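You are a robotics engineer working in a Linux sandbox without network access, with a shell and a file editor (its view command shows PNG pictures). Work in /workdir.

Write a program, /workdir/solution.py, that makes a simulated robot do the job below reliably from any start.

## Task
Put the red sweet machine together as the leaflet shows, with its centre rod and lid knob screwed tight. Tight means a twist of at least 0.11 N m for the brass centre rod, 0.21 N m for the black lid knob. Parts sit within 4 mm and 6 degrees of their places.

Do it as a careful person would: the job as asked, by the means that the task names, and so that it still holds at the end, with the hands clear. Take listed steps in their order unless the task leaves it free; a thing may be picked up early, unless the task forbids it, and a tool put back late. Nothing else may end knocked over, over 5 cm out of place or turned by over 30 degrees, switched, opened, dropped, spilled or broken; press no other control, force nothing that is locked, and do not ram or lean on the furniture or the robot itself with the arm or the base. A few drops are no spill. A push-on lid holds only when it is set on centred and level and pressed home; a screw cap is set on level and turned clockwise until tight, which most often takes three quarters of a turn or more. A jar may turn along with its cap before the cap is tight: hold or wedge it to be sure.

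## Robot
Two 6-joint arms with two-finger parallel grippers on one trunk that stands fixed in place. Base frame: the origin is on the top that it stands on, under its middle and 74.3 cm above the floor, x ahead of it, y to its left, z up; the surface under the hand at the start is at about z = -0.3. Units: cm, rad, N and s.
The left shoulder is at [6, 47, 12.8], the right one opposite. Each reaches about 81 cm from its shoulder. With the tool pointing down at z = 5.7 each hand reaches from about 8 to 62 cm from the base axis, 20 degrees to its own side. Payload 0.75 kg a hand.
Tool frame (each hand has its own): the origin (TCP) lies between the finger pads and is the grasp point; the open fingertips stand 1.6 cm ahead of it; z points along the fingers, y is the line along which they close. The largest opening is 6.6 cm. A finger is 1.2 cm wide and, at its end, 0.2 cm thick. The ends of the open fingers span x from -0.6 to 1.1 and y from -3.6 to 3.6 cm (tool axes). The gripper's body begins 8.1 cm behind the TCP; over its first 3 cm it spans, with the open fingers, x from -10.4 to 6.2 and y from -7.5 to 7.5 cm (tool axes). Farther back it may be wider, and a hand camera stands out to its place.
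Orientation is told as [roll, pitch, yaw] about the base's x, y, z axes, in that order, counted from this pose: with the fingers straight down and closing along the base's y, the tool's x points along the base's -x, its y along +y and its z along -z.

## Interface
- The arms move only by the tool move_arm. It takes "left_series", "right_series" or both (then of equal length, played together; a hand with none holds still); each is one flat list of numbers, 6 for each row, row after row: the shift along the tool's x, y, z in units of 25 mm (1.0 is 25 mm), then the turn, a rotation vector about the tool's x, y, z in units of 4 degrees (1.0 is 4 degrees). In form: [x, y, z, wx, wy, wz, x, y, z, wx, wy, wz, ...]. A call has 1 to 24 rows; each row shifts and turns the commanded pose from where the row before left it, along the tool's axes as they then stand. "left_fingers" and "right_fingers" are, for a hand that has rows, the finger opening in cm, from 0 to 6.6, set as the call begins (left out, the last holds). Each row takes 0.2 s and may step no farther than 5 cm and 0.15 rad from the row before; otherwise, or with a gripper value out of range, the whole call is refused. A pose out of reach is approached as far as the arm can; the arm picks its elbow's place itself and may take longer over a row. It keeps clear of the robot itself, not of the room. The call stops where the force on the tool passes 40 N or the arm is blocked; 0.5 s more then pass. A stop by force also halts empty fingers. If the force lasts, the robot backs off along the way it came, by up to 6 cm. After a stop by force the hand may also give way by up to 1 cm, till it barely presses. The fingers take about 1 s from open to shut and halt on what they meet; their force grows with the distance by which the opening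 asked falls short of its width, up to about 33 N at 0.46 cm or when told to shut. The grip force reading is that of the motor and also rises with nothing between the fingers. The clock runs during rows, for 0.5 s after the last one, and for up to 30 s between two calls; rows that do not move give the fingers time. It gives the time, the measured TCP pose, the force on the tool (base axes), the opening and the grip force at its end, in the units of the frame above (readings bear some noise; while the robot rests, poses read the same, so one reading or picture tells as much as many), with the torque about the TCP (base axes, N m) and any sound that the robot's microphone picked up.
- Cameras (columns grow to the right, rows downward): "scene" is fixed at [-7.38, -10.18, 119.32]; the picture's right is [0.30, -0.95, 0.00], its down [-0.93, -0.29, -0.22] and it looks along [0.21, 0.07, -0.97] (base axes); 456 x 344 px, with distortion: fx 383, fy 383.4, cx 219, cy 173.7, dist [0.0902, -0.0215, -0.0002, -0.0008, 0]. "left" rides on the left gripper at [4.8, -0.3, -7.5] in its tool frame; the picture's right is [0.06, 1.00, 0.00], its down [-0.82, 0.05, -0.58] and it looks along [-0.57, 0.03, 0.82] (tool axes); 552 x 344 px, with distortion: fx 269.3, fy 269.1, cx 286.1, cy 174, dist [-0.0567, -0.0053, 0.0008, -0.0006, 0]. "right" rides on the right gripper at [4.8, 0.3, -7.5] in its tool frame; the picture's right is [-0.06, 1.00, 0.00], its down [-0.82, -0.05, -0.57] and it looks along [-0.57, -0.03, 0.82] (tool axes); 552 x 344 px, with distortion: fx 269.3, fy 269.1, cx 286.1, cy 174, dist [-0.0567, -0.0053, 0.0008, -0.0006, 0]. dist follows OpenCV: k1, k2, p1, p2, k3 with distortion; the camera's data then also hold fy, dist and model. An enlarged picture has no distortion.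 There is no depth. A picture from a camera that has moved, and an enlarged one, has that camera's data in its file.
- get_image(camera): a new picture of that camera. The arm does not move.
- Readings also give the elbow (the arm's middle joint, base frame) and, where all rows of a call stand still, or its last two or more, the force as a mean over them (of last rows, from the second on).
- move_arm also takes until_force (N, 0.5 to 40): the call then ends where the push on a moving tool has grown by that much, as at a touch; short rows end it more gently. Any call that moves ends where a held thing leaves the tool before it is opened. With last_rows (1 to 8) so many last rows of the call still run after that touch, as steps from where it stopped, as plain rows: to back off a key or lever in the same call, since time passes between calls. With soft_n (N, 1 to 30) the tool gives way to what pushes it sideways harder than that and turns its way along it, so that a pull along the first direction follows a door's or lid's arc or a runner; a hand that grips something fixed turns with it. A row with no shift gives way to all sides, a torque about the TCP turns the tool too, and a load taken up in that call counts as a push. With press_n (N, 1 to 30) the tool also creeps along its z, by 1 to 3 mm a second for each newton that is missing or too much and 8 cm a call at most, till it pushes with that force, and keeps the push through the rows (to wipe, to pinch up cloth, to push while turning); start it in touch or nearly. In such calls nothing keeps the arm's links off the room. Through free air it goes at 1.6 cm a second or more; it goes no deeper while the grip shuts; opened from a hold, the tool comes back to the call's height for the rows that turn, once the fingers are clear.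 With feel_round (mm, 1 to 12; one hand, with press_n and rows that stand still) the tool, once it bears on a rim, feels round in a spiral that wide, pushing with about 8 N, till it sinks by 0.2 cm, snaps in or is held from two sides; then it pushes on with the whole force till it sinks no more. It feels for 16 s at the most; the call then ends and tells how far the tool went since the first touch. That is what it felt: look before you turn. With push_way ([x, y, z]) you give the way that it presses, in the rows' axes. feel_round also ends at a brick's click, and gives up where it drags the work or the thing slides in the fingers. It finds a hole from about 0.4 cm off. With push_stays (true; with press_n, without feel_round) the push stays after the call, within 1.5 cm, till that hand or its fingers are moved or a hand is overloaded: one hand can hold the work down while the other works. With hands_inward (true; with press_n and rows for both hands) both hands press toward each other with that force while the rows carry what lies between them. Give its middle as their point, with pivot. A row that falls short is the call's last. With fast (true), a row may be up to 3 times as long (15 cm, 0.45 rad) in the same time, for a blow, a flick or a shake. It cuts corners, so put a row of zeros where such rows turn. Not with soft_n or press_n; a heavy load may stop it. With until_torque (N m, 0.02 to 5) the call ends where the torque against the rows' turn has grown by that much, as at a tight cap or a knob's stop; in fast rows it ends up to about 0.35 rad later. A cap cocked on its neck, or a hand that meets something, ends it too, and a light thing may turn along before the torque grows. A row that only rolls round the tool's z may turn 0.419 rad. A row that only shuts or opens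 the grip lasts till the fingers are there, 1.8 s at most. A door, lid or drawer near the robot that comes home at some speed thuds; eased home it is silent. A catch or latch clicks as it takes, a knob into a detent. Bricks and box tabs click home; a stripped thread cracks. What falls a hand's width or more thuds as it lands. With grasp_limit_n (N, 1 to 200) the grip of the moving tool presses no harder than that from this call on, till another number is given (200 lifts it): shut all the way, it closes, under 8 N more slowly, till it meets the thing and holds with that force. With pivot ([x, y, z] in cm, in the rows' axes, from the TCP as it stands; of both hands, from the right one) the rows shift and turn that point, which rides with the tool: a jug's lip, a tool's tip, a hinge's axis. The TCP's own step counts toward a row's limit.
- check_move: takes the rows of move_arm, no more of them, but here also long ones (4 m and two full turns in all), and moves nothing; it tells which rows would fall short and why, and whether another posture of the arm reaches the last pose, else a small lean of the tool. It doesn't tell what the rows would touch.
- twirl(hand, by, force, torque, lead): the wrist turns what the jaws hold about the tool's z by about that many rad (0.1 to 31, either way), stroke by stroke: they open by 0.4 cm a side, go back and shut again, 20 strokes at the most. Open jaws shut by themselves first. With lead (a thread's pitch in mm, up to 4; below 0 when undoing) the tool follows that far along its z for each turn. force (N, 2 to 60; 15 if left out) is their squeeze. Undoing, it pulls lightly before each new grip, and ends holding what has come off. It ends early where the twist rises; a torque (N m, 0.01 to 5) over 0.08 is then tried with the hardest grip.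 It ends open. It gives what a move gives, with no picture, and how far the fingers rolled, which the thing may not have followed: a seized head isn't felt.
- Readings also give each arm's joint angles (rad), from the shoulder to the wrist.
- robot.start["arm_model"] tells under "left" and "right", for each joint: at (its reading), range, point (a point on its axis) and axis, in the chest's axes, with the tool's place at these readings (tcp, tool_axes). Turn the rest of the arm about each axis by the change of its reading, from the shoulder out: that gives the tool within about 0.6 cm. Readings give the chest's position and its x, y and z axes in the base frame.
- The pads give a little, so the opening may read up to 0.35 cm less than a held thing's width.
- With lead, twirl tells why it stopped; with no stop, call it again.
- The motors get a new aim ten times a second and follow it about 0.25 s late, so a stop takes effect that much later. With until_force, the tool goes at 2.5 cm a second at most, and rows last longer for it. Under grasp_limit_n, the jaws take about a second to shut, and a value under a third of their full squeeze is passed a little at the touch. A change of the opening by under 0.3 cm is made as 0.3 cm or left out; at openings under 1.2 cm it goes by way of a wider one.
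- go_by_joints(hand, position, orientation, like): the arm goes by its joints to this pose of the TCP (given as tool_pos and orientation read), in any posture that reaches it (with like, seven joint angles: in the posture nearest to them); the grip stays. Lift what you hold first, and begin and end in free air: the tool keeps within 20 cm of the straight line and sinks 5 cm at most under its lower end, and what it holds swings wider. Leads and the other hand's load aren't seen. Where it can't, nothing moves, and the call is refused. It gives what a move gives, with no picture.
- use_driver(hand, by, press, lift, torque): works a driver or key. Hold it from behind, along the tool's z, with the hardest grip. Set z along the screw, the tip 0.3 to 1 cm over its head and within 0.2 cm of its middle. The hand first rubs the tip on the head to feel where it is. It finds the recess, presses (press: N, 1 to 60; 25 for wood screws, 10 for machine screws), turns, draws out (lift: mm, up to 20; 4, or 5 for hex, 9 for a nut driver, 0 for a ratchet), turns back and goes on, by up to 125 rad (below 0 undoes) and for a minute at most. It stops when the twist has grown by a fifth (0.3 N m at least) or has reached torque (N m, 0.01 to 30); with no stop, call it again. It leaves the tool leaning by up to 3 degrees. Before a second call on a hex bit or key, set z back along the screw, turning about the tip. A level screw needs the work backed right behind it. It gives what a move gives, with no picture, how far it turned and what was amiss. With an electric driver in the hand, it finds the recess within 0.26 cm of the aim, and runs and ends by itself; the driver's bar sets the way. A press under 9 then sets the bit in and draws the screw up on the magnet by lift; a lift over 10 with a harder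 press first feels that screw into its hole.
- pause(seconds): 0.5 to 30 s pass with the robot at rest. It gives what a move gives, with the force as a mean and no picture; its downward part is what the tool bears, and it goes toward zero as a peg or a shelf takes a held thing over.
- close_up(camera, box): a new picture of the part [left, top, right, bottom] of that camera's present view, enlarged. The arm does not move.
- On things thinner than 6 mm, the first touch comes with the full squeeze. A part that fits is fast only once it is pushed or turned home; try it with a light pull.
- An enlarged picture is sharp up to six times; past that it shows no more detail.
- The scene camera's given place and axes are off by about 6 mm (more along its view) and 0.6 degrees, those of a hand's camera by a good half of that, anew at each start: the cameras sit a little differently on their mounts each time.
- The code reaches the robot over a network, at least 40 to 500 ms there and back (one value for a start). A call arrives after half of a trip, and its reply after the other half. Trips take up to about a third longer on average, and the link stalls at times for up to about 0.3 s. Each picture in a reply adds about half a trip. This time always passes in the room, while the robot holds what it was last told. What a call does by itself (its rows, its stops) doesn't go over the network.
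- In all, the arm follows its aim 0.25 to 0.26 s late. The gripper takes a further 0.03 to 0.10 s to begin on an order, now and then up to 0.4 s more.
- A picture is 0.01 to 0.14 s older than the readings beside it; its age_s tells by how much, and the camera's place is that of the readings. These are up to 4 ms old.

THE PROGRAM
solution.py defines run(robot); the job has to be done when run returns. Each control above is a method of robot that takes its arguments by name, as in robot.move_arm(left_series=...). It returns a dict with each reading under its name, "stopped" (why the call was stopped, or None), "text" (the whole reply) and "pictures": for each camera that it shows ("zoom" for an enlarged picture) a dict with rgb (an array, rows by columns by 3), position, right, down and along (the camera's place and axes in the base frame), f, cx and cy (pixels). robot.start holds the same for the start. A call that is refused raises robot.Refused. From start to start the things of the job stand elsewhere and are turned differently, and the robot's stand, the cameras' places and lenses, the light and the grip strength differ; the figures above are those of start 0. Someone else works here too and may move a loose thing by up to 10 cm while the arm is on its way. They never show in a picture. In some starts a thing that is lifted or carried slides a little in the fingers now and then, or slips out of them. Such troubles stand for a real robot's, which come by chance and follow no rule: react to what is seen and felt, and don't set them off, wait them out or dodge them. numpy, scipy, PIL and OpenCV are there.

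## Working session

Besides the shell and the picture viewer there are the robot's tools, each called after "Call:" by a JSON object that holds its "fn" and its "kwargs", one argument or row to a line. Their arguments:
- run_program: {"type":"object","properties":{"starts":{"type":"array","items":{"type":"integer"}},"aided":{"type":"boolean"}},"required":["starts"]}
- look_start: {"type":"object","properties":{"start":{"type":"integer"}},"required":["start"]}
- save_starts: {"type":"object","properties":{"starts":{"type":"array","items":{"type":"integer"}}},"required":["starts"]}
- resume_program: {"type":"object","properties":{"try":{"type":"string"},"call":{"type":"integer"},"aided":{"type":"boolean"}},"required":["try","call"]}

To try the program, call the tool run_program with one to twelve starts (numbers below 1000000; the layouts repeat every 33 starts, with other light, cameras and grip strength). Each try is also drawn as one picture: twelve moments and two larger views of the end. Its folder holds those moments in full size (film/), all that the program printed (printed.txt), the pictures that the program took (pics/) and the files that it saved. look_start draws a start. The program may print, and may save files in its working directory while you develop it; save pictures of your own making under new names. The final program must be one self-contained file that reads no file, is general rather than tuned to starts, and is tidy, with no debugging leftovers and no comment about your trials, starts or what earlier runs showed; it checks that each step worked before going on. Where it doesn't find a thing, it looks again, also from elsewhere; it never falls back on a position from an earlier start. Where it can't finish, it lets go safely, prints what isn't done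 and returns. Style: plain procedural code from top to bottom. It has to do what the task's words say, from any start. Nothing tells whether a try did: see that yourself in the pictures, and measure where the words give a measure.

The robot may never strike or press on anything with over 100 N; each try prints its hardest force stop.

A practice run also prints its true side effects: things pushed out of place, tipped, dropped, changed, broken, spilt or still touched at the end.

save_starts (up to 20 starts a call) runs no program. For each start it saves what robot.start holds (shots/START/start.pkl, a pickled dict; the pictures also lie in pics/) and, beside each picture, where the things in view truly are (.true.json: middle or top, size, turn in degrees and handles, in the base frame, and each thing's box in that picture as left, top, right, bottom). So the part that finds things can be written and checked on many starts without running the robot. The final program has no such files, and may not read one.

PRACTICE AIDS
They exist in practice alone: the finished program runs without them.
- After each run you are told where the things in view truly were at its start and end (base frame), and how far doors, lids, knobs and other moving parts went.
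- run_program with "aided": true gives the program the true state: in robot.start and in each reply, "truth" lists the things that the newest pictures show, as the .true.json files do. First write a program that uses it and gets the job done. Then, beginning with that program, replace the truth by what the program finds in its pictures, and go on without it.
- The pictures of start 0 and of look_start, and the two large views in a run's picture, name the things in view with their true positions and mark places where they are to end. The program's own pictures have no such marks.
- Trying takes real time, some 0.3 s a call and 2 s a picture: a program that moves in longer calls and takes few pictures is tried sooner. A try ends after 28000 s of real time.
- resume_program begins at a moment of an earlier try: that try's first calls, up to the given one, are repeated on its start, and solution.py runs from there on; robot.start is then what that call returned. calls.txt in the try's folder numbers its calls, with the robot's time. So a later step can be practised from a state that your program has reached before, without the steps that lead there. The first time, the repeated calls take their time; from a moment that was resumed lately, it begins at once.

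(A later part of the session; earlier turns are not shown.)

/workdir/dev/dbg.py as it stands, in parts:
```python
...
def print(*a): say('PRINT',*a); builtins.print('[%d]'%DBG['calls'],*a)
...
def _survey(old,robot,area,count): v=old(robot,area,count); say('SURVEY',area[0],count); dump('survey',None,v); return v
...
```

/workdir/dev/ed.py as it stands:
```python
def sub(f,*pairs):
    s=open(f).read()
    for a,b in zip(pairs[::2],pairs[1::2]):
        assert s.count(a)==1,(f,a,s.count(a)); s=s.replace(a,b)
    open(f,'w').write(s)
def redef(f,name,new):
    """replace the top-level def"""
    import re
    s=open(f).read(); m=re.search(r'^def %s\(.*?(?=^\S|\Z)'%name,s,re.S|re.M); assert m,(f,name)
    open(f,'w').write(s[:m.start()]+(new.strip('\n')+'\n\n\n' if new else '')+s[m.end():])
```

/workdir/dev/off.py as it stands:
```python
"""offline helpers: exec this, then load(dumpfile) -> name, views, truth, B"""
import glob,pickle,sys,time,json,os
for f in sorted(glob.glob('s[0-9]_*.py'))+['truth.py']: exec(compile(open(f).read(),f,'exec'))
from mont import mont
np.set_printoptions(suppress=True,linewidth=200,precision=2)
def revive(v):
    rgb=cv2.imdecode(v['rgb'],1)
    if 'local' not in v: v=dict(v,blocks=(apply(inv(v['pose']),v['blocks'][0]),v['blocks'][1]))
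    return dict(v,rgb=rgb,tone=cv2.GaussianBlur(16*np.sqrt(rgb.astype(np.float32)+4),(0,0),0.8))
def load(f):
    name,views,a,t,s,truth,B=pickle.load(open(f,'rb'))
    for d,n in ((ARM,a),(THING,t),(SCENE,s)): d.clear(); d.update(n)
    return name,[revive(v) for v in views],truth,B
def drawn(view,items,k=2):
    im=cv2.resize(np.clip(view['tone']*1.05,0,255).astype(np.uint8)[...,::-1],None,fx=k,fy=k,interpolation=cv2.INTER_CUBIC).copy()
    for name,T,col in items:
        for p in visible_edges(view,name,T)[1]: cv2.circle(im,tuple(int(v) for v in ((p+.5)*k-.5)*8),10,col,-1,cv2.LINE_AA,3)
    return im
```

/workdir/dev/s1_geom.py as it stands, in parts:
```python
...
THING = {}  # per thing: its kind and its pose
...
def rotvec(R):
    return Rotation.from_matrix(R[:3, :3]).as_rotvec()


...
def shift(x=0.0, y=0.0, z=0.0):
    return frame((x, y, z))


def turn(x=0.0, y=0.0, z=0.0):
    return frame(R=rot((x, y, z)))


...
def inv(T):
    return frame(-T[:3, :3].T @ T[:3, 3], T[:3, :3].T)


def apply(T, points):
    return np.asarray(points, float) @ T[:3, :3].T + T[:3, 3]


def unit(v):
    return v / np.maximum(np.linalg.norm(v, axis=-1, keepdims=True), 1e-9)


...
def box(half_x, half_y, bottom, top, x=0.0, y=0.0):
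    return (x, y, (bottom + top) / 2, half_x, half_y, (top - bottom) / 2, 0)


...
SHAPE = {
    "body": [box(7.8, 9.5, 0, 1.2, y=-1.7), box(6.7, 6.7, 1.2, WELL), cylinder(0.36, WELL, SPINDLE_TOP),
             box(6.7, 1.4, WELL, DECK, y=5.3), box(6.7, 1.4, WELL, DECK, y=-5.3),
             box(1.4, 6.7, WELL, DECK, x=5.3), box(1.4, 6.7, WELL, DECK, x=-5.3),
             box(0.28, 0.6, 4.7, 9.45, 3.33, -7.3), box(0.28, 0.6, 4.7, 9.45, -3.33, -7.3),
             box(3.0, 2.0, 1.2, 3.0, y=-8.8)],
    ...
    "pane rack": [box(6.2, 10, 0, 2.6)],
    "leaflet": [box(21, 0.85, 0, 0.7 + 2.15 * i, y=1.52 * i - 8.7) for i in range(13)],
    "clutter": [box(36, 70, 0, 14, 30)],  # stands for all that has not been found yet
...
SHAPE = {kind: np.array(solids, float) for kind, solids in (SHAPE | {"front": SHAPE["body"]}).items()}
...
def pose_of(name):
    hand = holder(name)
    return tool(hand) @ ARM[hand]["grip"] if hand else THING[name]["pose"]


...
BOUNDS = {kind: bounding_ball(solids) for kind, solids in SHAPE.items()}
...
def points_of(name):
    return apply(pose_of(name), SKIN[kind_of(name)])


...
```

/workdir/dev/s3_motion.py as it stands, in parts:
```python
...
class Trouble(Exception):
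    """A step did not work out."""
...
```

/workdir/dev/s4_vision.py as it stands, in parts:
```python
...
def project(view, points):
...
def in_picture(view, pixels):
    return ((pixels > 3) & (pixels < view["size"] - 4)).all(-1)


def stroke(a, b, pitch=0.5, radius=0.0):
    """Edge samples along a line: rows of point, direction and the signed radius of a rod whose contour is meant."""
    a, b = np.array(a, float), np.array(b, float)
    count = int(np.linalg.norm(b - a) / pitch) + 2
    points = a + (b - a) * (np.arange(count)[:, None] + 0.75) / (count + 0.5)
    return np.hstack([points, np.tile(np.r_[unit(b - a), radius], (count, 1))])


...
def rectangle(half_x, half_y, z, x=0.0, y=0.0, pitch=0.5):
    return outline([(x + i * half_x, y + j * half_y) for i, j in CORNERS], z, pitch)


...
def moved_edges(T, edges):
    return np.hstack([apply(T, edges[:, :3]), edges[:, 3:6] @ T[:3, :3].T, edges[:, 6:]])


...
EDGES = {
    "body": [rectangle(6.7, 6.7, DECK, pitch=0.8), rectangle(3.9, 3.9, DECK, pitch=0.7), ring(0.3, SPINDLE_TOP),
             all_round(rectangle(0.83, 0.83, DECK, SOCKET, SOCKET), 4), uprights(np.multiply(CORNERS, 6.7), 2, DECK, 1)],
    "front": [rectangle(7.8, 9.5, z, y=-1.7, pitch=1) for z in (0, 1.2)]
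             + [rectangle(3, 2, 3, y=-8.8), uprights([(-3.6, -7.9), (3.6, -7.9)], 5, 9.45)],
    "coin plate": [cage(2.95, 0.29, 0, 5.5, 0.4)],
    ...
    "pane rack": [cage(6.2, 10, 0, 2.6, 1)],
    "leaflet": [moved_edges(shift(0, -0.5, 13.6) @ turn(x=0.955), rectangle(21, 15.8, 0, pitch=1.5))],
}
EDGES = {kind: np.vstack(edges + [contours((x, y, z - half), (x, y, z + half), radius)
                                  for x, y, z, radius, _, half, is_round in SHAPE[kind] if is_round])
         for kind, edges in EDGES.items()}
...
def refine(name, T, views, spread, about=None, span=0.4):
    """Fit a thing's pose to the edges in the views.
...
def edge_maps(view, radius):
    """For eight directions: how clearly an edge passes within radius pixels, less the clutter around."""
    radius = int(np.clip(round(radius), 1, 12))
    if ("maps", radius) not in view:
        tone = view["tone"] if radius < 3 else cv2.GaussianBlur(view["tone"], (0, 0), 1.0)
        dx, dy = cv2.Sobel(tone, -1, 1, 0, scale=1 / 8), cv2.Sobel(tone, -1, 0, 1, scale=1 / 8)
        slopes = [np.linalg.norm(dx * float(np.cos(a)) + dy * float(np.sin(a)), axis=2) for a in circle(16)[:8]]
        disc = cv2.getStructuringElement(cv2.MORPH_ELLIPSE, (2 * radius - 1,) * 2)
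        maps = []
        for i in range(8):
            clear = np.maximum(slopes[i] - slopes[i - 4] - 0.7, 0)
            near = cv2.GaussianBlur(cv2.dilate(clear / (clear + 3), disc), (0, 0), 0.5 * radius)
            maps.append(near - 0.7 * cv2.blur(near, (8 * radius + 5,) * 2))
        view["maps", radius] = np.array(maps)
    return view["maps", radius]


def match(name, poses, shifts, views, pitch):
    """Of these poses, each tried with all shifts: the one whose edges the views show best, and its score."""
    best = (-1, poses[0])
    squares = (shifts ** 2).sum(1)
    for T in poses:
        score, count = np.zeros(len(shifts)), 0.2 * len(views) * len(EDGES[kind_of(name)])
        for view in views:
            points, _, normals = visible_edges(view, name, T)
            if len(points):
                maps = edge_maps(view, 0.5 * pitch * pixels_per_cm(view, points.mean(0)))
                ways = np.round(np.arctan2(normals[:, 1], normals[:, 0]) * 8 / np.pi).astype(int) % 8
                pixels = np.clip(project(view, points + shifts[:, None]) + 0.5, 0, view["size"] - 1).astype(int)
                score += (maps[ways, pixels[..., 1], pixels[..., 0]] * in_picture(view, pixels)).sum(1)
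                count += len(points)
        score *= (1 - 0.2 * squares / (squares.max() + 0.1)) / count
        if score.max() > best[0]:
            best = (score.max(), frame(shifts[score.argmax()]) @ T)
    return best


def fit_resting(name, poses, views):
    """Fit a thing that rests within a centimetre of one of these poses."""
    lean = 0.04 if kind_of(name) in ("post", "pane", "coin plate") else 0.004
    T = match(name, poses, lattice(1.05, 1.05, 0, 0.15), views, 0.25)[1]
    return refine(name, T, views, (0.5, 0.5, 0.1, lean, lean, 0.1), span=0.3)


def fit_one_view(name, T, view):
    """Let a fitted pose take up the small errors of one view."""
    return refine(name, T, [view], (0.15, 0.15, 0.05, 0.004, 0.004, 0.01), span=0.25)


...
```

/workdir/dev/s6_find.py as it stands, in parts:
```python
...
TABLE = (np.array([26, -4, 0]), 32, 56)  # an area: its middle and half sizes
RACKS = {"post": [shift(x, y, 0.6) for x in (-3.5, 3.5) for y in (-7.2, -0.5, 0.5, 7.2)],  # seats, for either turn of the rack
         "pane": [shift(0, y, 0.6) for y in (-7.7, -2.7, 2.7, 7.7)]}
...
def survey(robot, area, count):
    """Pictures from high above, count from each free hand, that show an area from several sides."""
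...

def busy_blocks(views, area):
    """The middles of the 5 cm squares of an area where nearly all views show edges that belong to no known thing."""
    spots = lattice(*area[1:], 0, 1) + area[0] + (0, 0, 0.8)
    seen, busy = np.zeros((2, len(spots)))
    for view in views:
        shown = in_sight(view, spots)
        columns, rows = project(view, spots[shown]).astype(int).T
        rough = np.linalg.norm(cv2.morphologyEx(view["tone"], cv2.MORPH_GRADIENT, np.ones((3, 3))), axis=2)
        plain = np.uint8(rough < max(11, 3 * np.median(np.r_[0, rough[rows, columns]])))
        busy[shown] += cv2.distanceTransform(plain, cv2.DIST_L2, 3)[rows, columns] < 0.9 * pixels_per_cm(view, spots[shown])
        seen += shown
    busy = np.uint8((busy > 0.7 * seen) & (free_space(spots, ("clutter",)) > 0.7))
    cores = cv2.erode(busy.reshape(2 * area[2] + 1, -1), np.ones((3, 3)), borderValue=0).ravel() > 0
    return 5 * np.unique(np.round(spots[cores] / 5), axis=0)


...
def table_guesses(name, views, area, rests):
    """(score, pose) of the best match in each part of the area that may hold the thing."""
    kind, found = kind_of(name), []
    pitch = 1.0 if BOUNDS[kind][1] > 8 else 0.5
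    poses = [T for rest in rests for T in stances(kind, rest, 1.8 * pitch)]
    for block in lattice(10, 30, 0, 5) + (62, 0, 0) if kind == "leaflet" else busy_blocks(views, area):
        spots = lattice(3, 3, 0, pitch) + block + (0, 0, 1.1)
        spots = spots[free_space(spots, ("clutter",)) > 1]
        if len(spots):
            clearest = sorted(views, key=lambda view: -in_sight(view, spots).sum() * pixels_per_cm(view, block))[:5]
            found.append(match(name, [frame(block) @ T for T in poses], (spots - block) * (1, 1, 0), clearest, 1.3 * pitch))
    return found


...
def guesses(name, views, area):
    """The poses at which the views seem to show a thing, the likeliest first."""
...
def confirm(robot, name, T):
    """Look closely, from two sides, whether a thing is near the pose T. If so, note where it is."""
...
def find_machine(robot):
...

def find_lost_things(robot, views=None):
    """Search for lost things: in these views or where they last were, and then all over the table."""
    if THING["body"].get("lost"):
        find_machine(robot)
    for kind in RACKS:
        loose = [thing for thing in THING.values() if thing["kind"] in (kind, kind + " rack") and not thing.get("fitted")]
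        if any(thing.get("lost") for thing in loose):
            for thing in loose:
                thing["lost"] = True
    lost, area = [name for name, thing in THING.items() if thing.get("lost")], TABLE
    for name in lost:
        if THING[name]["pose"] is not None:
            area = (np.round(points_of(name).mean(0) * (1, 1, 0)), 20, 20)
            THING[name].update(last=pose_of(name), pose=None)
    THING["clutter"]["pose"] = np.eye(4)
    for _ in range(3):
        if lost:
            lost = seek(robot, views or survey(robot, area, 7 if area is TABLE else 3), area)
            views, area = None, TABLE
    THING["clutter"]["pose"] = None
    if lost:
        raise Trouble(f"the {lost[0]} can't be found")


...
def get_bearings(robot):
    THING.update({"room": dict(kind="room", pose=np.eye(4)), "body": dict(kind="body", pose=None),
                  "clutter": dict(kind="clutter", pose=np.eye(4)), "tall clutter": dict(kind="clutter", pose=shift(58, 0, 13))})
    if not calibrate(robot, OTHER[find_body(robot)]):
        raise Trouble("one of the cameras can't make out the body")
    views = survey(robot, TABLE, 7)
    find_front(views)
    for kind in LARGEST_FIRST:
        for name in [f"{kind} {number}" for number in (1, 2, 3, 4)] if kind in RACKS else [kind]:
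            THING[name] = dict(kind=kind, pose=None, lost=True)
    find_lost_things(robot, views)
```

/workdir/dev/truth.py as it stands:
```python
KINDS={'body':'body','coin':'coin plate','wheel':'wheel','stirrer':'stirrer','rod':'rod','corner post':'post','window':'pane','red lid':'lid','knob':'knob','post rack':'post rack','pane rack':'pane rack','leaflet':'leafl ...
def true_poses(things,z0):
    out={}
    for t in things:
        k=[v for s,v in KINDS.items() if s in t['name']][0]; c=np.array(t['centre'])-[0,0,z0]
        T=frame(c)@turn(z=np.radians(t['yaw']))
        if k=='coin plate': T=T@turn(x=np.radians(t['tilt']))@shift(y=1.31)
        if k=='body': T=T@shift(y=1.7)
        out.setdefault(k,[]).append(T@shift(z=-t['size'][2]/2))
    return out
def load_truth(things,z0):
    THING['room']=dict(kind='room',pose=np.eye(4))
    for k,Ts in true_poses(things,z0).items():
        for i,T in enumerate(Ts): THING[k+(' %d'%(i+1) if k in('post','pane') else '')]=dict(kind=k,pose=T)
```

```bash
cd /workdir/runs; for s in 45 34 39; do echo == $s; grep -v "calib " 033_start$s/log.txt | grep -v -E "guess (post [1-4]|lid|wheel|rod|coin|stir|knob)" | grep -v -E "confirm (post|lid|wheel|rod|coin|stir|knob).*True" | cut -c1-150; done; for s in 49 3; do echo == $s; grep -E "leaflet|False|rack" 033_start$s/log.txt; done
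```

```text
== 45
[25] CALIB left True (27.20 12.84 0.00|0.0 0.0 -7.9) (27.39 13.19 -0.85|-0.0 -0.0 -97.0)
[44] CALIB right True (27.44 13.10 0.00|0.0 0.0 -7.5) (27.39 13.19 -0.85|-0.0 -0.0 -97.0)
[79] SURVEY [26 -4  0] 7
[79] FRONT (27.44 13.10 0.00|-0.0 -0.0 -97.5) (27.39 13.19 -0.85|-0.0 -0.0 -97.0)
[79] guess leaflet 0.24@0.5 0.21@7.5 0.21@11.5 cpu 5
[85]   confirm leaflet False le:0.51/49 le:0.46/27 le:0.59/23 off 0.56
[89]   confirm leaflet False le:0.34/43 le:0.43/29 le:0.31/18 off 6.33
[93]   confirm leaflet False le:0.35/47 le:0.36/26 le:0.33/20 off 10.80
[93] guess post rack 0.49@0.3 0.34@46.0 0.29@44.6 cpu 11
[117] guess pane rack 0.47@0.3 0.31@3.9 0.31@5.6 cpu 8
[122]   confirm pane rack True pa:0.94/186 pa:0.98/91 pa:0.95/100 off 0.18
[122] guess pane 1 0.22@0.2 0.21@0.1 0.20@0.2 cpu 0
[126]   confirm pane 1 True pa:0.81/166 pa:0.85/88 pa:0.75/77 off 0.20
[126] guess pane 2 0.21@0.1 0.20@0.2 0.19@0.2 cpu 0
[130]   confirm pane 2 True pa:0.90/186 pa:0.92/95 pa:0.95/98 off 0.09
[130] guess pane 3 0.20@0.2 0.19@0.2 cpu 0
[134]   confirm pane 3 True pa:0.83/170 pa:0.91/94 pa:0.85/88 off 0.20
[134] guess pane 4 0.19@0.2 cpu 0
[138]   confirm pane 4 True pa:0.93/191 pa:0.95/98 pa:0.98/101 off 0.25
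[212] SURVEY [26 -4  0] 7
[212] guess leaflet 0.25@0.5 0.20@10.5 0.18@5.5 cpu 5
[217]   confirm leaflet False le:0.47/60 le:0.67/51 le:0.27/14 off 0.28
[221]   confirm leaflet False le:0.36/50 le:0.39/27 le:0.37/27 off 10.94
[225]   confirm leaflet False le:0.37/51 le:0.22/10 le:0.48/45 off 5.05
[256] SURVEY [26 -4  0] 7
[256] guess leaflet 0.28@0.5 0.21@10.5 0.20@11.5 cpu 5
[261]   confirm leaflet True le:0.69/92 le:0.59/42 le:0.78/49 off 0.56
[261] CHECKPOINT bearings t=0 real=1817
[261] PRINT Stopped because test end. Not done: coin plate, wheel, stirrer, rod, post, pane, lid, knob.
== 34
[23] CALIB left True (35.74 15.25 0.00|0.0 0.0 4.0) (35.90 14.78 -0.95|0.0 0.0 94.0)
[41] CALIB right True (35.71 15.05 0.00|0.0 0.0 3.9) (35.90 14.78 -0.95|0.0 0.0 94.0)
[80] SURVEY [26 -4  0] 7
[80] FRONT (35.71 15.05 0.00|0.0 0.0 93.9) (35.90 14.78 -0.95|0.0 0.0 94.0)
[80] guess leaflet 0.21@0.5 0.16@10.5 0.15@21.5 cpu 6
[86]   confirm leaflet False le:0.53/73 le:0.61/46 le:0.45/29 off 0.43
[90]   confirm leaflet False le:0.35/46 le:0.42/28 le:0.31/20 off 10.17
[94]   confirm leaflet False le:0.28/34 le:0.16/9 le:0.43/28 off 20.47
[94] guess post rack 0.42@0.5 0.32@50.3 0.27@5.4 cpu 74
[118] guess pane rack 0.45@0.4 0.28@5.3 0.25@8.0 cpu 9
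[124]   confirm pane rack True pa:0.90/171 pa:0.91/82 pa:0.87/88 off 0.28
[124] guess pane 1 0.21@0.2 0.19@0.3 0.19@0.2 cpu 0
[129]   confirm pane 1 True pa:0.83/172 pa:0.83/86 pa:0.89/92 off 0.23
[129] guess pane 2 0.19@0.3 0.19@0.2 0.17@0.2 cpu 0
[134]   confirm pane 2 True pa:0.81/167 pa:0.85/88 pa:0.80/83 off 0.24
[134] guess pane 3 0.19@0.2 0.17@0.2 cpu 0
[138]   confirm pane 3 True pa:0.91/188 pa:0.96/99 pa:0.89/92 off 0.18
[138] guess pane 4 0.17@0.2 cpu 0
[143]   confirm pane 4 True pa:0.66/123 pa:0.76/68 pa:0.71/69 off 0.14
[212] SURVEY [26 -4  0] 7
[212] guess leaflet 0.21@0.6 0.16@10.6 0.16@5.5 cpu 6
[217]   confirm leaflet False le:0.54/82 le:0.51/40 le:0.57/43 off 0.61
[222]   confirm leaflet False le:0.43/67 le:0.51/39 le:0.52/41 off 10.40
[226]   confirm leaflet False le:0.44/64 le:0.43/28 le:0.46/38 off 5.93
[264] SURVEY [26 -4  0] 7
[264] guess leaflet 0.25@0.6 0.19@3.5 0.18@3.5 cpu 6
[270]   confirm leaflet False le:0.53/75 le:0.57/43 le:0.49/33 off 0.23
[274]   confirm leaflet False le:0.44/70 le:0.45/35 le:0.47/38 off 3.42
[279]   confirm leaflet False le:0.40/57 le:0.45/29 le:0.49/38 off 4.57
[279] PRINT Stopped because the leaflet can't be found. Not done: coin plate, wheel, stirrer, rod, post, pane, lid, knob.
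== 39
[23] CALIB left True (30.24 6.55 0.00|0.0 0.0 2.0) (30.50 6.46 -0.15|0.0 0.0 -88.0)
[42] CALIB right True (30.17 6.46 0.00|0.0 0.0 1.9) (30.50 6.46 -0.15|0.0 0.0 -88.0)
[77] SURVEY [26 -4  0] 7
[77] FRONT (30.17 6.46 0.00|0.0 0.0 -88.1) (30.50 6.46 -0.15|0.0 0.0 -88.0)
[77] guess leaflet 0.22@0.9 0.16@16.4 0.16@7.6 cpu 5
[82]   confirm leaflet True le:0.61/64 le:0.55/35 le:0.63/26 off 0.57
[82] guess post rack 0.45@0.2 0.26@49.8 0.26@48.4 cpu 12
[106] guess pane rack 0.30@2.2 0.25@7.7 0.25@5.7 cpu 7
[111]   confirm pane rack True pa:0.59/129 pa:0.58/70 pa:0.70/69 off 2.33
[111] guess pane 1 0.09@2.3 0.08@2.4 0.08@2.4 cpu 0
[116]   confirm pane 1 True pa:0.37/77 pa:0.52/54 pa:0.65/67 off 0.36
[116] guess pane 2 0.08@2.4 0.08@2.4 0.07@2.4 cpu 0
[120]   confirm pane 2 False pa:0.22/46 pa:0.34/35 pa:0.13/13 off 2.19
[124]   confirm pane 2 False pa:0.29/54 pa:0.44/45 pa:0.10/8 off 1.01
[129]   confirm pane 2 False pa:0.16/32 pa:0.13/13 pa:0.22/23 off 1.91
[129] guess pane 3 0.08@2.4 0.08@2.4 0.07@2.4 cpu 0
[134]   confirm pane 3 False pa:0.22/42 pa:0.13/13 pa:0.36/31 off 1.90
[139]   confirm pane 3 False pa:0.40/76 pa:0.31/32 pa:0.54/56 off 2.49
[143]   confirm pane 3 False pa:0.14/28 pa:0.03/3 pa:0.32/33 off 2.02
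[143] guess pane 4 0.08@2.4 0.08@2.4 0.07@2.4 cpu 0
[147]   confirm pane 4 False pa:0.33/55 pa:0.15/10 pa:0.43/44 off 1.18
[151]   confirm pane 4 False pa:0.32/54 pa:0.53/42 pa:0.37/33 off 1.36
[155]   confirm pane 4 False pa:0.16/33 pa:0.24/25 pa:0.05/5 off 1.31
[223] SURVEY [26 -4  0] 7
[223] guess pane 2 0.06@2.4 0.06@2.4 0.05@2.4 cpu 0
[229]   confirm pane 2 False pa:0.24/49 pa:0.18/18 pa:0.35/36 off 0.93
[233]   confirm pane 2 False pa:0.23/47 pa:0.21/22 pa:0.23/24 off 2.76
[237]   confirm pane 2 False pa:0.33/63 pa:0.49/44 pa:0.21/22 off 1.24
[237] guess pane 3 0.06@2.4 0.06@2.4 0.05@2.4 cpu 0
[241]   confirm pane 3 False pa:0.41/77 pa:0.50/42 pa:0.45/46 off 1.87
[245]   confirm pane 3 False pa:0.21/32 pa:0.34/35 pa:0.00/0 off 1.67
[250]   confirm pane 3 False pa:0.41/68 pa:0.26/22 pa:0.53/43 off 2.16
[250] guess pane 4 0.06@2.4 0.06@2.4 0.05@2.4 cpu 0
[254]   confirm pane 4 False pa:0.35/72 pa:0.53/44 pa:0.18/18 off 2.09
[258]   confirm pane 4 False pa:0.29/39 pa:0.40/21 pa:0.35/29 off 1.59
[262]   confirm pane 4 False pa:0.32/57 pa:0.23/24 pa:0.58/45 off 0.99
[295] SURVEY [26 -4  0] 7
[295] guess pane 2 0.05@2.4 0.05@2.4 0.03@2.4 cpu 0
[301]   confirm pane 2 False pa:0.26/52 pa:0.43/44 pa:0.12/12 off 1.09
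[306]   confirm pane 2 False pa:0.38/78 pa:0.42/43 pa:0.34/35 off 1.17
[310]   confirm pane 2 False pa:0.36/67 pa:0.37/31 pa:0.35/36 off 1.39
[310] guess pane 3 0.05@2.4 0.05@2.4 0.03@2.4 cpu 0
[314]   confirm pane 3 False pa:0.27/48 pa:0.32/30 pa:0.21/18 off 2.61
[318]   confirm pane 3 False pa:0.39/76 pa:0.63/65 pa:0.12/11 off 2.01
[322]   confirm pane 3 False pa:0.47/88 pa:0.37/38 pa:0.52/45 off 1.20
[322] guess pane 4 0.05@2.4 0.05@2.4 0.03@2.4 cpu 0
[326]   confirm pane 4 False pa:0.32/62 pa:0.46/40 pa:0.20/21 off 1.55
[330]   confirm pane 4 False pa:0.25/47 pa:0.23/24 pa:0.22/18 off 2.30
[334]   confirm pane 4 False pa:0.30/57 pa:0.15/13 pa:0.48/49 off 2.62
[334] PRINT Stopped because the pane 2 can't be found. Not done: coin plate, wheel, stirrer, rod, post, pane, lid, knob.
== 49
[79] guess leaflet 0.30@0.5 0.22@5.9 0.18@16.4 cpu 6
[84]   confirm leaflet True le:0.52/69 le:0.58/45 le:0.52/28 off 0.35
[84] guess post rack 0.39@0.6 0.30@43.9 0.27@6.1 cpu 82
[89]   confirm post rack True po:0.71/150 po:0.88/94 po:0.85/88 off 0.10
[108] guess pane rack 0.38@1.0 0.35@4.7 0.30@3.0 cpu 8
[114]   confirm pane rack True pa:0.93/177 pa:0.93/86 pa:0.93/91 off 0.01
== 3
[20] CALIB right False (22.25 -56.50 0.00|0.0 0.0 0.0) (25.17 -14.62 -0.35|-0.0 -0.0 -101.0)
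[93] guess leaflet 0.21@0.6 0.14@6.4 0.13@10.4 cpu 5
[97]   confirm leaflet True le:0.65/91 le:0.60/45 le:0.75/49 off 0.62
[97] guess post rack 0.48@0.2 0.34@5.8 0.29@4.9 cpu 8
[101]   confirm post rack True po:0.71/141 po:0.84/73 po:0.91/102 off 0.34
[118] guess pane rack 0.41@0.6 0.26@71.6 0.25@75.7 cpu 7
[124]   confirm pane rack True pa:0.87/170 pa:0.94/93 pa:0.94/89 off 0.15
```

```bash
cd /workdir/dev; cat mont.py; rm -f ../pics/m.png; python3 mont.py 2 800 ../runs/033_start34/o0086*leaflet.jpg ../runs/033_start45/o0217*leaflet.jpg ../runs/033_start48/o0086*leaflet.jpg ../runs/033_start39/o0111*.jpg
```

```text
import sys,cv2,glob,numpy as np,os
def mont(ims,cols,out='/workdir/pics/m.png',w=None,gain=1.0,labels=None):
    w=w or ims[0].shape[1]; h=int(w*ims[0].shape[0]/ims[0].shape[1]); o=[]
    for k,i in enumerate(ims):
        s=min(w/i.shape[1],h/i.shape[0]); j=cv2.resize(i,(int(i.shape[1]*s),int(i.shape[0]*s)),interpolation=cv2.INTER_AREA if s<1 else cv2.INTER_CUBIC)
        c=np.zeros((h,w,3),np.uint8); c[:j.shape[0],:j.shape[1]]=j
        if gain!=1: c=(255*(c/255.)**(1/gain)).astype(np.uint8)
        if labels: cv2.putText(c,str(labels[k]),(3,14),0,0.5,(0,255,255),1)
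        o.append(c)
    while len(o)%cols: o.append(np.zeros((h,w,3),np.uint8))
    cv2.imwrite(out,np.vstack([np.hstack(o[i:i+cols]) for i in range(0,len(o),cols)]))
if __name__=='__main__':
    os.path.exists('/workdir/pics/m.png') and os.remove('/workdir/pics/m.png')
    cols,w=int(sys.argv[1]),int(sys.argv[2]); fs=sys.argv[3:]
    mont([cv2.imread(f) for f in fs],cols,w=w,gain=1.4,labels=[os.path.basename(f)[:-4] for f in fs])
```

View /workdir/pics/m.png

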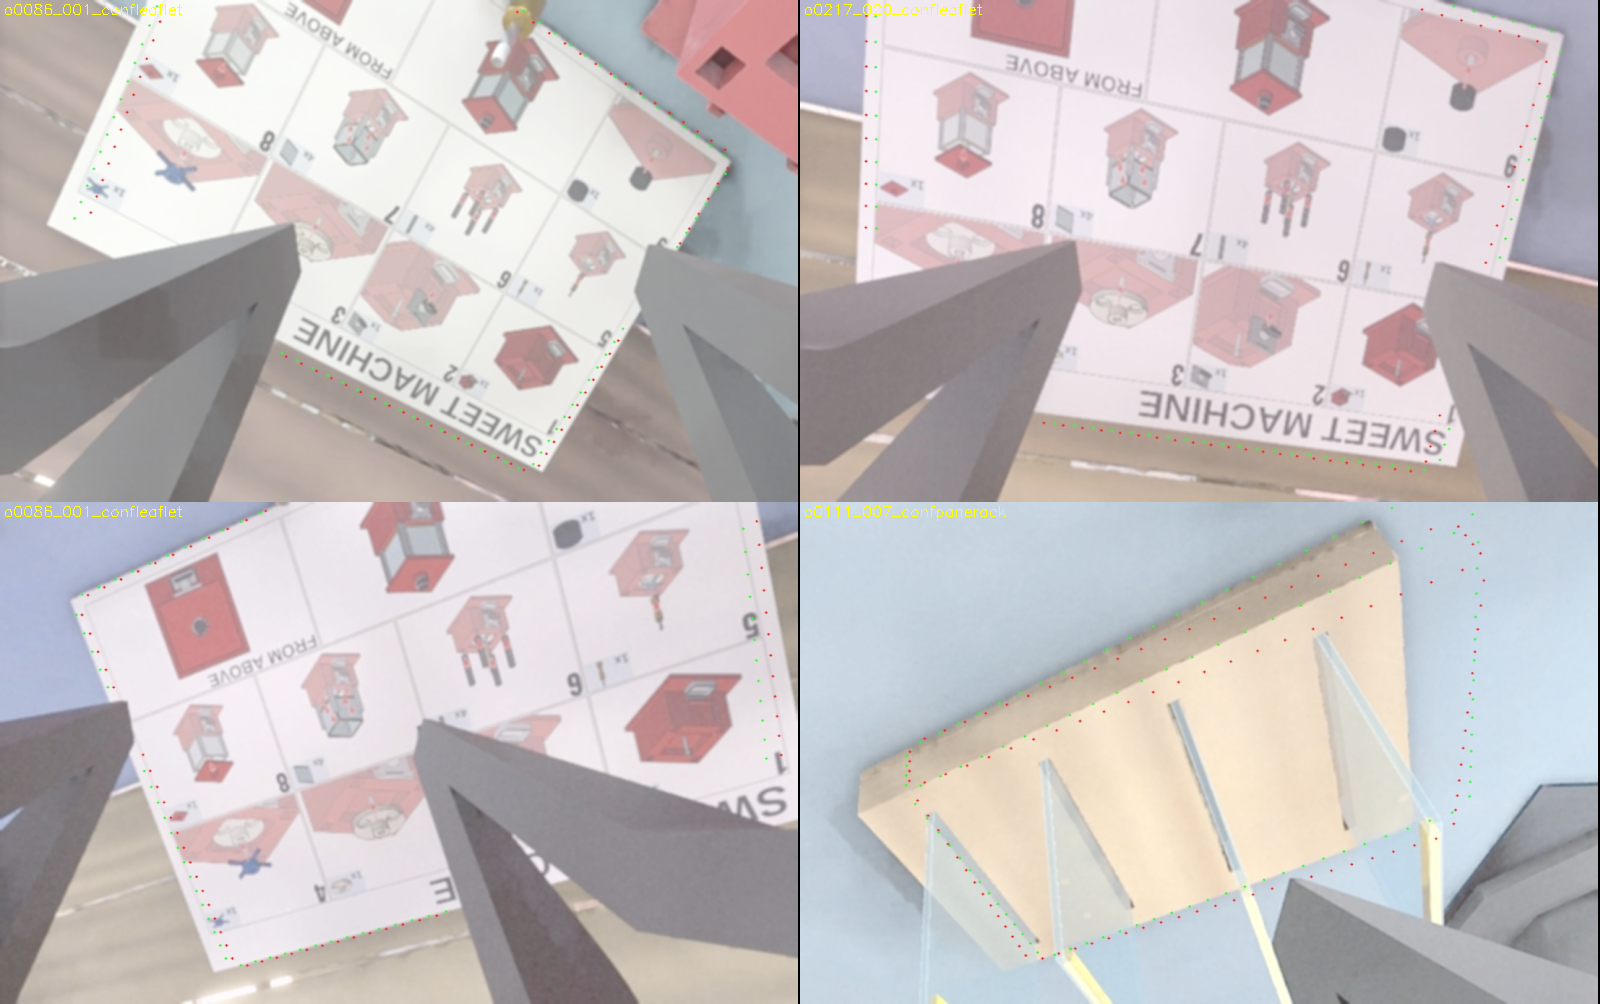

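```bash
cd /workdir/dev; cat > a.py <<'E'
exec(open('off.py').read())
name,views,truth,B=load(sorted(glob.glob('../runs/033_start39/d*_survey.pkl'))[0])
tp=true_poses(truth,B[2,3])
print(tp['pane rack'][0][:3,3])
bb=busy_blocks(views,TABLE); print(len(bb)); print(bb[np.linalg.norm(bb-tp['pane rack'][0][:3,3],axis=1)<14][:,:2].tolist())
# leaflet
for s in (34,45,48,49,3,39):
  f=sorted(glob.glob('../runs/033_start%d/d*_survey.pkl'%s))[0]
  name,views,truth,B=load(f); tp=true_poses(truth,B[2,3])
  if 'leaflet' not in tp: continue
  L=tp['leaflet'][0]; print(s,[t['size'] for t in truth if 'leaflet' in t['name']])
  f=sorted(glob.glob('../runs/033_start%d/d*_rest.pkl'%s))[0]
  v2=load(f)[1]
  THING['leaflet']=dict(kind='leaflet',pose=None)
  SHAPE['leaflet']=np.array([box(1,1,0,0.1)])
  P=shift(0,-0.5,13.6)@turn(x=0.955)
  for hx,hy in ((21,15.8),(21.5,15.8),(21,16.3),(21.5,16.3)):
    EDGES['leaflet']=moved_edges(P,rectangle(hx,hy,0,pitch=1))
    T=L
    for sp in (2,1,.5): r=refine('leaflet',T,views+v2,(2,2,2,.1,.01,.05),T@shift(z=13),sp); T=r['pose']
    D=inv(L)@T@P; print('  ',hx,hy,'%.2f'%r['share'],r['count'],D[:3,3],rotvec(D))
E
python3 a.py
```

```text
[35.5  35.3  -0.05]
101
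[[25.0, 30.0], [25.0, 35.0], [25.0, 40.0], [30.0, 25.0], [30.0, 30.0], [30.0, 35.0], [30.0, 40.0], [35.0, 25.0], [35.0, 30.0], [35.0, 40.0], [35.0, 45.0], [40.0, 30.0], [40.0, 45.0], [45.0, 35.0], [45.0, 40.0], [45.0, 45.0]]
34 [[42.0, 19.3, 26.5]]
   21 15.8 0.59 311 [-0.66 -1.34 13.7 ] [1.02 0.02 0.  ]
   21.5 15.8 0.59 320 [-0.77 -1.21 13.57] [ 1.01 -0.01  0.  ]
   21 16.3 0.67 357 [-0.39 -1.63 14.5 ] [1.05 0.01 0.  ]
   21.5 16.3 0.57 310 [-0.67 -1.11 14.09] [ 1.02 -0.01  0.  ]
45 [[42.0, 19.3, 26.5]]
   21 15.8 0.75 347 [ 0.12 -1.23 13.65] [ 1.01 -0.01 -0.  ]
   21.5 15.8 0.73 339 [ 0.49 -1.22 13.62] [ 1.01 -0.01 -0.  ]
   21 16.3 0.74 349 [-0.07 -0.54 13.79] [ 0.98 -0.02 -0.  ]
   21.5 16.3 0.72 344 [ 0.43 -0.53 13.74] [ 0.98 -0.01 -0.  ]
48 [[42.0, 19.3, 26.5]]
   21 15.8 0.74 420 [-0.2  -2.29 14.22] [ 1.06 -0.01 -0.01]
   21.5 15.8 0.62 366 [ 0.34 -1.25 13.53] [ 0.98  0.01 -0.01]
   21 16.3 0.78 445 [-0.1  -1.97 14.61] [ 1.05 -0.   -0.01]
   21.5 16.3 0.63 371 [ 0.31 -1.07 14.01] [ 0.99  0.   -0.01]
49 [[42.0, 19.3, 26.5]]
   21 15.8 0.84 415 [-0.68 -1.93 14.18] [1.04 0.01 0.01]
   21.5 15.8 0.75 375 [-1.13 -1.44 13.73] [ 1.01 -0.01  0.01]
   21 16.3 0.85 420 [-0.68 -1.67 14.61] [1.04 0.01 0.01]
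   21.5 16.3 0.74 371 [-1.13 -1.18 14.17] [ 1.01 -0.01  0.01]
3 [[42.0, 19.3, 26.5]]
   21 15.8 0.66 305 [-0.85 -0.38 13.54] [0.97 0.   0.  ]
   21.5 15.8 0.62 292 [-0.43 -0.39 13.43] [0.98 0.   0.  ]
   21 16.3 0.75 342 [-0.69 -0.94 14.45] [1.04 0.01 0.  ]
   21.5 16.3 0.67 318 [-0.21 -0.92 14.31] [1.05 0.02 0.  ]
39 [[42.0, 19.3, 26.5]]
   21 15.8 0.72 409 [-0.22 -1.43 13.72] [1. 0. 0.]
   21.5 15.8 0.73 404 [ 0.26 -1.42 13.7 ] [1. 0. 0.]
   21 16.3 0.70 405 [-0.25 -0.75 13.83] [ 0.97 -0.    0.  ]
   21.5 16.3 0.73 410 [ 0.24 -0.73 13.84] [0.97 0.   0.  ]
```

```bash
cd /workdir/dev; cat > a.py <<'E'
exec(open('off.py').read())
D=[]
for s in (34,45,48,49,3,39):
  f=sorted(glob.glob('../runs/033_start%d/d*_survey.pkl'%s))[0]
  name,views,truth,B=load(f); tp=true_poses(truth,B[2,3])
  L=tp['leaflet'][0]; print([(t['centre'],t['tilt']) for t in truth if 'leaflet' in t['name']],B[2,3])
  v2=load(sorted(glob.glob('../runs/033_start%d/d*_rest.pkl'%s))[0])[1]
  D.append((L,[v for v in views+v2]))
def sc(a,b):
    tot=n=0
    for L,views in D:
        e=moved_edges(L,stroke(a,b,1.5))
        for v in views:
            p=project(v,e[:,:3]); ok=in_picture(v,p)&(apply(inv(v['pose']),e[:,:3])[:,2]>5)
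            if ok.sum()<3: continue
            al=unit(project(v,e[:,:3]+.01*e[:,3:6])-p)[ok]; nr=al[:,::-1]*(-1,1); p=p[ok]
            g=lambda q:v['tone'][np.round(q[:,1]).astype(int),np.round(q[:,0]).astype(int)].mean(1)
            tot+=(g(p+2*nr)-g(p-2*nr)).sum(); n+=len(p)
    return abs(tot)/n
ys=np.arange(4,11.1,.5)
print('   ',ys)
for z in np.arange(24,31.1,.5): print(z,np.array([sc((-20,y,z),(20,y,z)) for y in ys]).round(0).astype(int))
E
python3 a.py
```

```text
[([61.6, 0.3, 12.3], 0)] -0.9499999999999993
[([60.4, 6.9, 12.4], 0)] -0.8499999999999988
[([62.2, 14.4, 12.6], 0)] -0.6499999999999995
[([62.2, 21.6, 12.4], 0)] -0.8499999999999996
[([65.4, -13.9, 12.9], 0)] -0.34999999999999964
[([58.6, 1.5, 13.1], 0)] -0.14999999999999947
    [ 4.   4.5  5.   5.5  6.   6.5  7.   7.5  8.   8.5  9.   9.5 10.  10.5 11. ]
24.0 [ 0  8  2  1  3  4  0  3  9 13  3 28 36 13  1]
24.5 [12  8 12  4  2  6  6 15  0 23 34  9  6  5  5]
25.0 [ 2  1  6  2  0 13  2 22 39 17  2  3  6  8  8]
25.5 [ 6  1  2 13  6 12 33 18  1  3  7  8  7  7  6]
26.0 [ 2 20 17  3 30 22  8  8  7  4  3  1  1  2  3]
26.5 [ 5 26 54 49 22 13  6  3  1  2  3  5  5  4  4]
27.0 [36 33  8  3  4  7  9  9  7  4  0  3  5  6  6]
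27.5 [5 1 2 2 2 1 2 2 0 3 7 9 9 8 5]
28.0 [1 2 3 2 2 3 3 3 4 3 4 4 4 3 0]
28.5 [0 0 1 1 1 1 2 2 2 2 2 2 1 2 2]
29.0 [0 0 0 1 0 1 0 1 1 1 0 1 2 4 5]
29.5 [1 1 1 1 0 1 1 2 4 5 6 6 3 1 2]
30.0 [1 1 2 3 3 3 3 4 3 1 0 1 3 1 1]
30.5 [3 1 1 0 1 2 2 0 2 4 3 0 2 0 3]
31.0 [1 2 4 3 0 0 3 4 0 2 0 2 5 3 1]
```

```bash
cd /workdir/dev; cat > a.py <<'E'
from ed import *
sub('s1_geom.py',"[box(21, 0.85, 0, 0.7 + 2.15 * i, y=1.52 * i - 8.7) for i in range(13)]","[box(21, 0.6, 0, 0.6 + 1.99 * i, y=1.15 * i - 9) for i in range(14)]")
sub('s4_vision.py',"shift(0, -0.5, 13.6) @ turn(x=0.955), rectangle(21, 15.8, 0, pitch=1.5)","shift(0, -2.2, 13.6) @ turn(x=np.pi / 3), rectangle(21, 14.85, 0, pitch=1.5)",
"radius = int(np.clip(round(radius), 1, 12))","radius = min((1, 2, 3, 4, 6, 8, 12), key=lambda step: abs(step - radius))",
'view["maps", radius] = np.array(maps)','view["maps", radius] = np.round(100 * np.array(maps)).astype(np.int8)',
"how clearly an edge passes within radius pixels, less the clutter around.","how clearly, in per cent, an edge passes within radius pixels, less the clutter around.",
"(squares.max() + 0.1)) / count","(squares.max() + 0.1)) / (100 * count)")
sub('s6_find.py','''def busy_blocks(views, area):
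    """The middles of the 5 cm squares of an area where nearly all views show edges that belong to no known thing."""''',
'''def busy_blocks(views, area, fringe):
    """The middles of the 5 cm squares of an area that lie within fringe of where nearly all views show edges of no known thing."""''',
'''    cores = cv2.erode(busy.reshape(2 * area[2] + 1, -1), np.ones((3, 3)), borderValue=0).ravel() > 0
    return 5 * np.unique(np.round(spots[cores] / 5), axis=0)''',
'''    cores = cv2.erode(busy.reshape(2 * area[2] + 1, -1), np.ones((3, 3)), borderValue=0)
    return 5 * np.unique(np.round(spots[cv2.dilate(cores, np.ones((2 * fringe + 1,) * 2)).ravel() > 0] / 5), axis=0)''',
'''    pitch = 1.0 if BOUNDS[kind][1] > 8 else 0.5
''','''    pitch, fringe = (1.0, 3) if BOUNDS[kind][1] > 8 else (0.5, 0)
''',"busy_blocks(views, area):\n        spots","busy_blocks(views, area, fringe):\n        spots")
redef('s6_find.py','find_lost_things','''
def lost_things():
    """Forget where the lost things were, and name them. A rack and its parts are lost together."""
    for kind in RACKS:
        loose = [thing for thing in THING.values() if thing["kind"] in (kind, kind + " rack") and not thing.get("fitted")]
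        if any(thing.get("lost") for thing in loose):
            for thing in loose:
                thing["lost"] = True
    lost = [name for name, thing in THING.items() if thing.get("lost")]
    for name in lost:
        if THING[name]["pose"] is not None:
            THING[name].update(last=pose_of(name), pose=None)
    return lost


def find_lost_things(robot, views=None):
    """Search for lost things: in these views or where they last were, and then all over the table."""
    if THING["body"].get("lost"):
        find_machine(robot)
    area = next(((np.round(points_of(name).mean(0) * (1, 1, 0)), 20, 20) for name, thing in THING.items()
                 if thing.get("lost") and thing["pose"] is not None), TABLE)
    for _ in range(4):
        lost = lost_things()
        THING["clutter"]["pose"] = np.eye(4) if lost else None
        if not lost:
            return
        views = views or survey(robot, area, 7 if area is TABLE else 3)
        for name in lost:
            if any(confirm(robot, name, T) for _, T in guesses(name, views, area)) and name == "leaflet":
                THING["tall clutter"]["pose"] = None
        views, area = None, TABLE
''')
E
echo; cat > b.py <<'E'
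exec(open('off.py').read())
SHAPE['leaflet']=np.array([box(21, 0.6, 0, 0.6 + 1.99 * i, y=1.15 * i - 9) for i in range(14)])
for s in (34,45,48,49,3,39,41,47):
  out=[]
  for f in sorted(glob.glob('../runs/033_start%d/d*_rest.pkl'%s)):
    if pickle.load(open(f,'rb'))[0]!='leaflet': continue
    name,views,truth,B=load(f); o=[]
    for y,z,h in ((-2.2,13.6,14.85),(-2.2,13.4,15.1)):
      EDGES['leaflet']=moved_edges(shift(0,y,z)@turn(x=np.pi/3),rectangle(21,h,0,pitch=1.5))
      T=fit_resting(name,THING[name]['poses'],views)['pose']
      o.append('/'.join('%.2f'%fit_one_view(name,T,v)['share'] for v in views))
    out.append(' '.join(o))
  print(s,' | '.join(out[:6]))
E
python3 b.py
```

```text
34 0.85/0.80 1.00/0.98 | 0.57/0.73 0.75/0.81 | 0.51/0.40 0.55/0.42 | 1.00/1.00 0.99/1.00 | 0.59/0.71 0.69/0.82 | 0.65/0.46 0.69/0.52
45 0.98/0.86 1.00/0.97 | 0.69/0.59 0.72/0.56 | 0.50/0.48 0.63/0.72 | 0.84/0.92 1.00/1.00 | 0.65/0.80 0.60/0.76 | 0.56/0.66 0.53/0.63
48 0.91/0.87 1.00/1.00
49 0.93/0.98 1.00/1.00
3 0.97/0.84 0.99/0.98
39 0.77/0.92 1.00/1.00
41 0.80/0.88 1.00/0.99 | 0.61/0.66 0.66/0.68 | 0.73/0.71 0.73/0.58
47 0.95/0.94 1.00/0.99
```

```bash
cd /workdir/dev; python3 - <<'E'
s=open('a.py').read()
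s=s.replace("0.6 + 1.99 * i, y=1.15 * i - 9)","0.3 + 1.99 * i, y=1.15 * i - 9.1)").replace("shift(0, -2.2, 13.6)","shift(0, -2.2, 13.4)").replace("21, 14.85","21, 15.1")
i=s.index("    for _ in range(4):\n        lost = lost_things()")
s=s[:i]+'''    THING["clutter"]["pose"] = np.eye(4)
    for _ in range(3):
        lost = lost_things()
        if lost:
            views = views or survey(robot, area, 7 if area is TABLE else 3)
            lost = [name for name in lost if not any(confirm(robot, name, T) for _, T in guesses(name, views, area))]
            views, area = None, TABLE
    THING["clutter"]["pose"] = None
    if lost:
        raise Trouble(f"the {lost[0]} can't be found")
\'\'\')
redef('s6_find.py','seek','')
sub('s6_find.py','''+"'''"+'''    find_lost_things(robot, views)
'''+"'''"+''','''+"'''"+'''    find_lost_things(robot, views)
    del THING["tall clutter"]
'''+"'''"+''')
'''
open('a.py','w').write(s)
E
python3 a.py; sed -n '/^def lost_things/,$p' s6_find.py
```

```text
def lost_things():
    """Forget where the lost things were, and name them. A rack and its parts are lost together."""
    for kind in RACKS:
        loose = [thing for thing in THING.values() if thing["kind"] in (kind, kind + " rack") and not thing.get("fitted")]
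        if any(thing.get("lost") for thing in loose):
            for thing in loose:
                thing["lost"] = True
    lost = [name for name, thing in THING.items() if thing.get("lost")]
    for name in lost:
        if THING[name]["pose"] is not None:
            THING[name].update(last=pose_of(name), pose=None)
    return lost


def find_lost_things(robot, views=None):
    """Search for lost things: in these views or where they last were, and then all over the table."""
    if THING["body"].get("lost"):
        find_machine(robot)
    area = next(((np.round(points_of(name).mean(0) * (1, 1, 0)), 20, 20) for name, thing in THING.items()
                 if thing.get("lost") and thing["pose"] is not None), TABLE)
    THING["clutter"]["pose"] = np.eye(4)
    for _ in range(3):
        lost = lost_things()
        if lost:
            views = views or survey(robot, area, 7 if area is TABLE else 3)
            lost = [name for name in lost if not any(confirm(robot, name, T) for _, T in guesses(name, views, area))]
            views, area = None, TABLE
    THING["clutter"]["pose"] = None
    if lost:
        raise Trouble(f"the {lost[0]} can't be found")


def find_body(robot):
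    """Find the body by its colour, and calibrate one arm on it. Returns that arm."""
    views = [make_view(camera, picture) for camera, picture in robot.start["pictures"].items()]
    for count in (0, 3, 3):
        for hand in HANDS:
            park(robot, hand)
        views += [photograph(robot, "scene")] + (survey(robot, TABLE, count) if count else [])
        for spot in red_heaps(views):
            THING["body"]["pose"] = frame(spot)
            if calibrate(robot, free_hand(spot)):
                return free_hand(spot)
            THING["body"]["pose"] = None
            SIGHTINGS.clear()
    raise Trouble("the body can't be found")


def find_front(views):
    """The deck looks alike from four sides; the base plate, the rails and the tray tell which is the front."""
    turns = [pose_of("body") @ turn(z=angle) for angle in circle(4)]
    THING["body"]["kind"] = "front"
    scores = [match("body", [T], lattice(0.2, 0.2, 0, 0.2), views, 0.6)[0] for T in turns]
    THING["body"].update(kind="body", pose=turns[np.argmax(scores)])


def get_bearings(robot):
    THING.update({"room": dict(kind="room", pose=np.eye(4)), "body": dict(kind="body", pose=None),
                  "clutter": dict(kind="clutter", pose=np.eye(4)), "tall clutter": dict(kind="clutter", pose=shift(58, 0, 13))})
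    if not calibrate(robot, OTHER[find_body(robot)]):
        raise Trouble("one of the cameras can't make out the body")
    views = survey(robot, TABLE, 7)
    find_front(views)
    for kind in LARGEST_FIRST:
        for name in [f"{kind} {number}" for number in (1, 2, 3, 4)] if kind in RACKS else [kind]:
            THING[name] = dict(kind=kind, pose=None, lost=True)
    find_lost_things(robot, views)
    del THING["tall clutter"]
```

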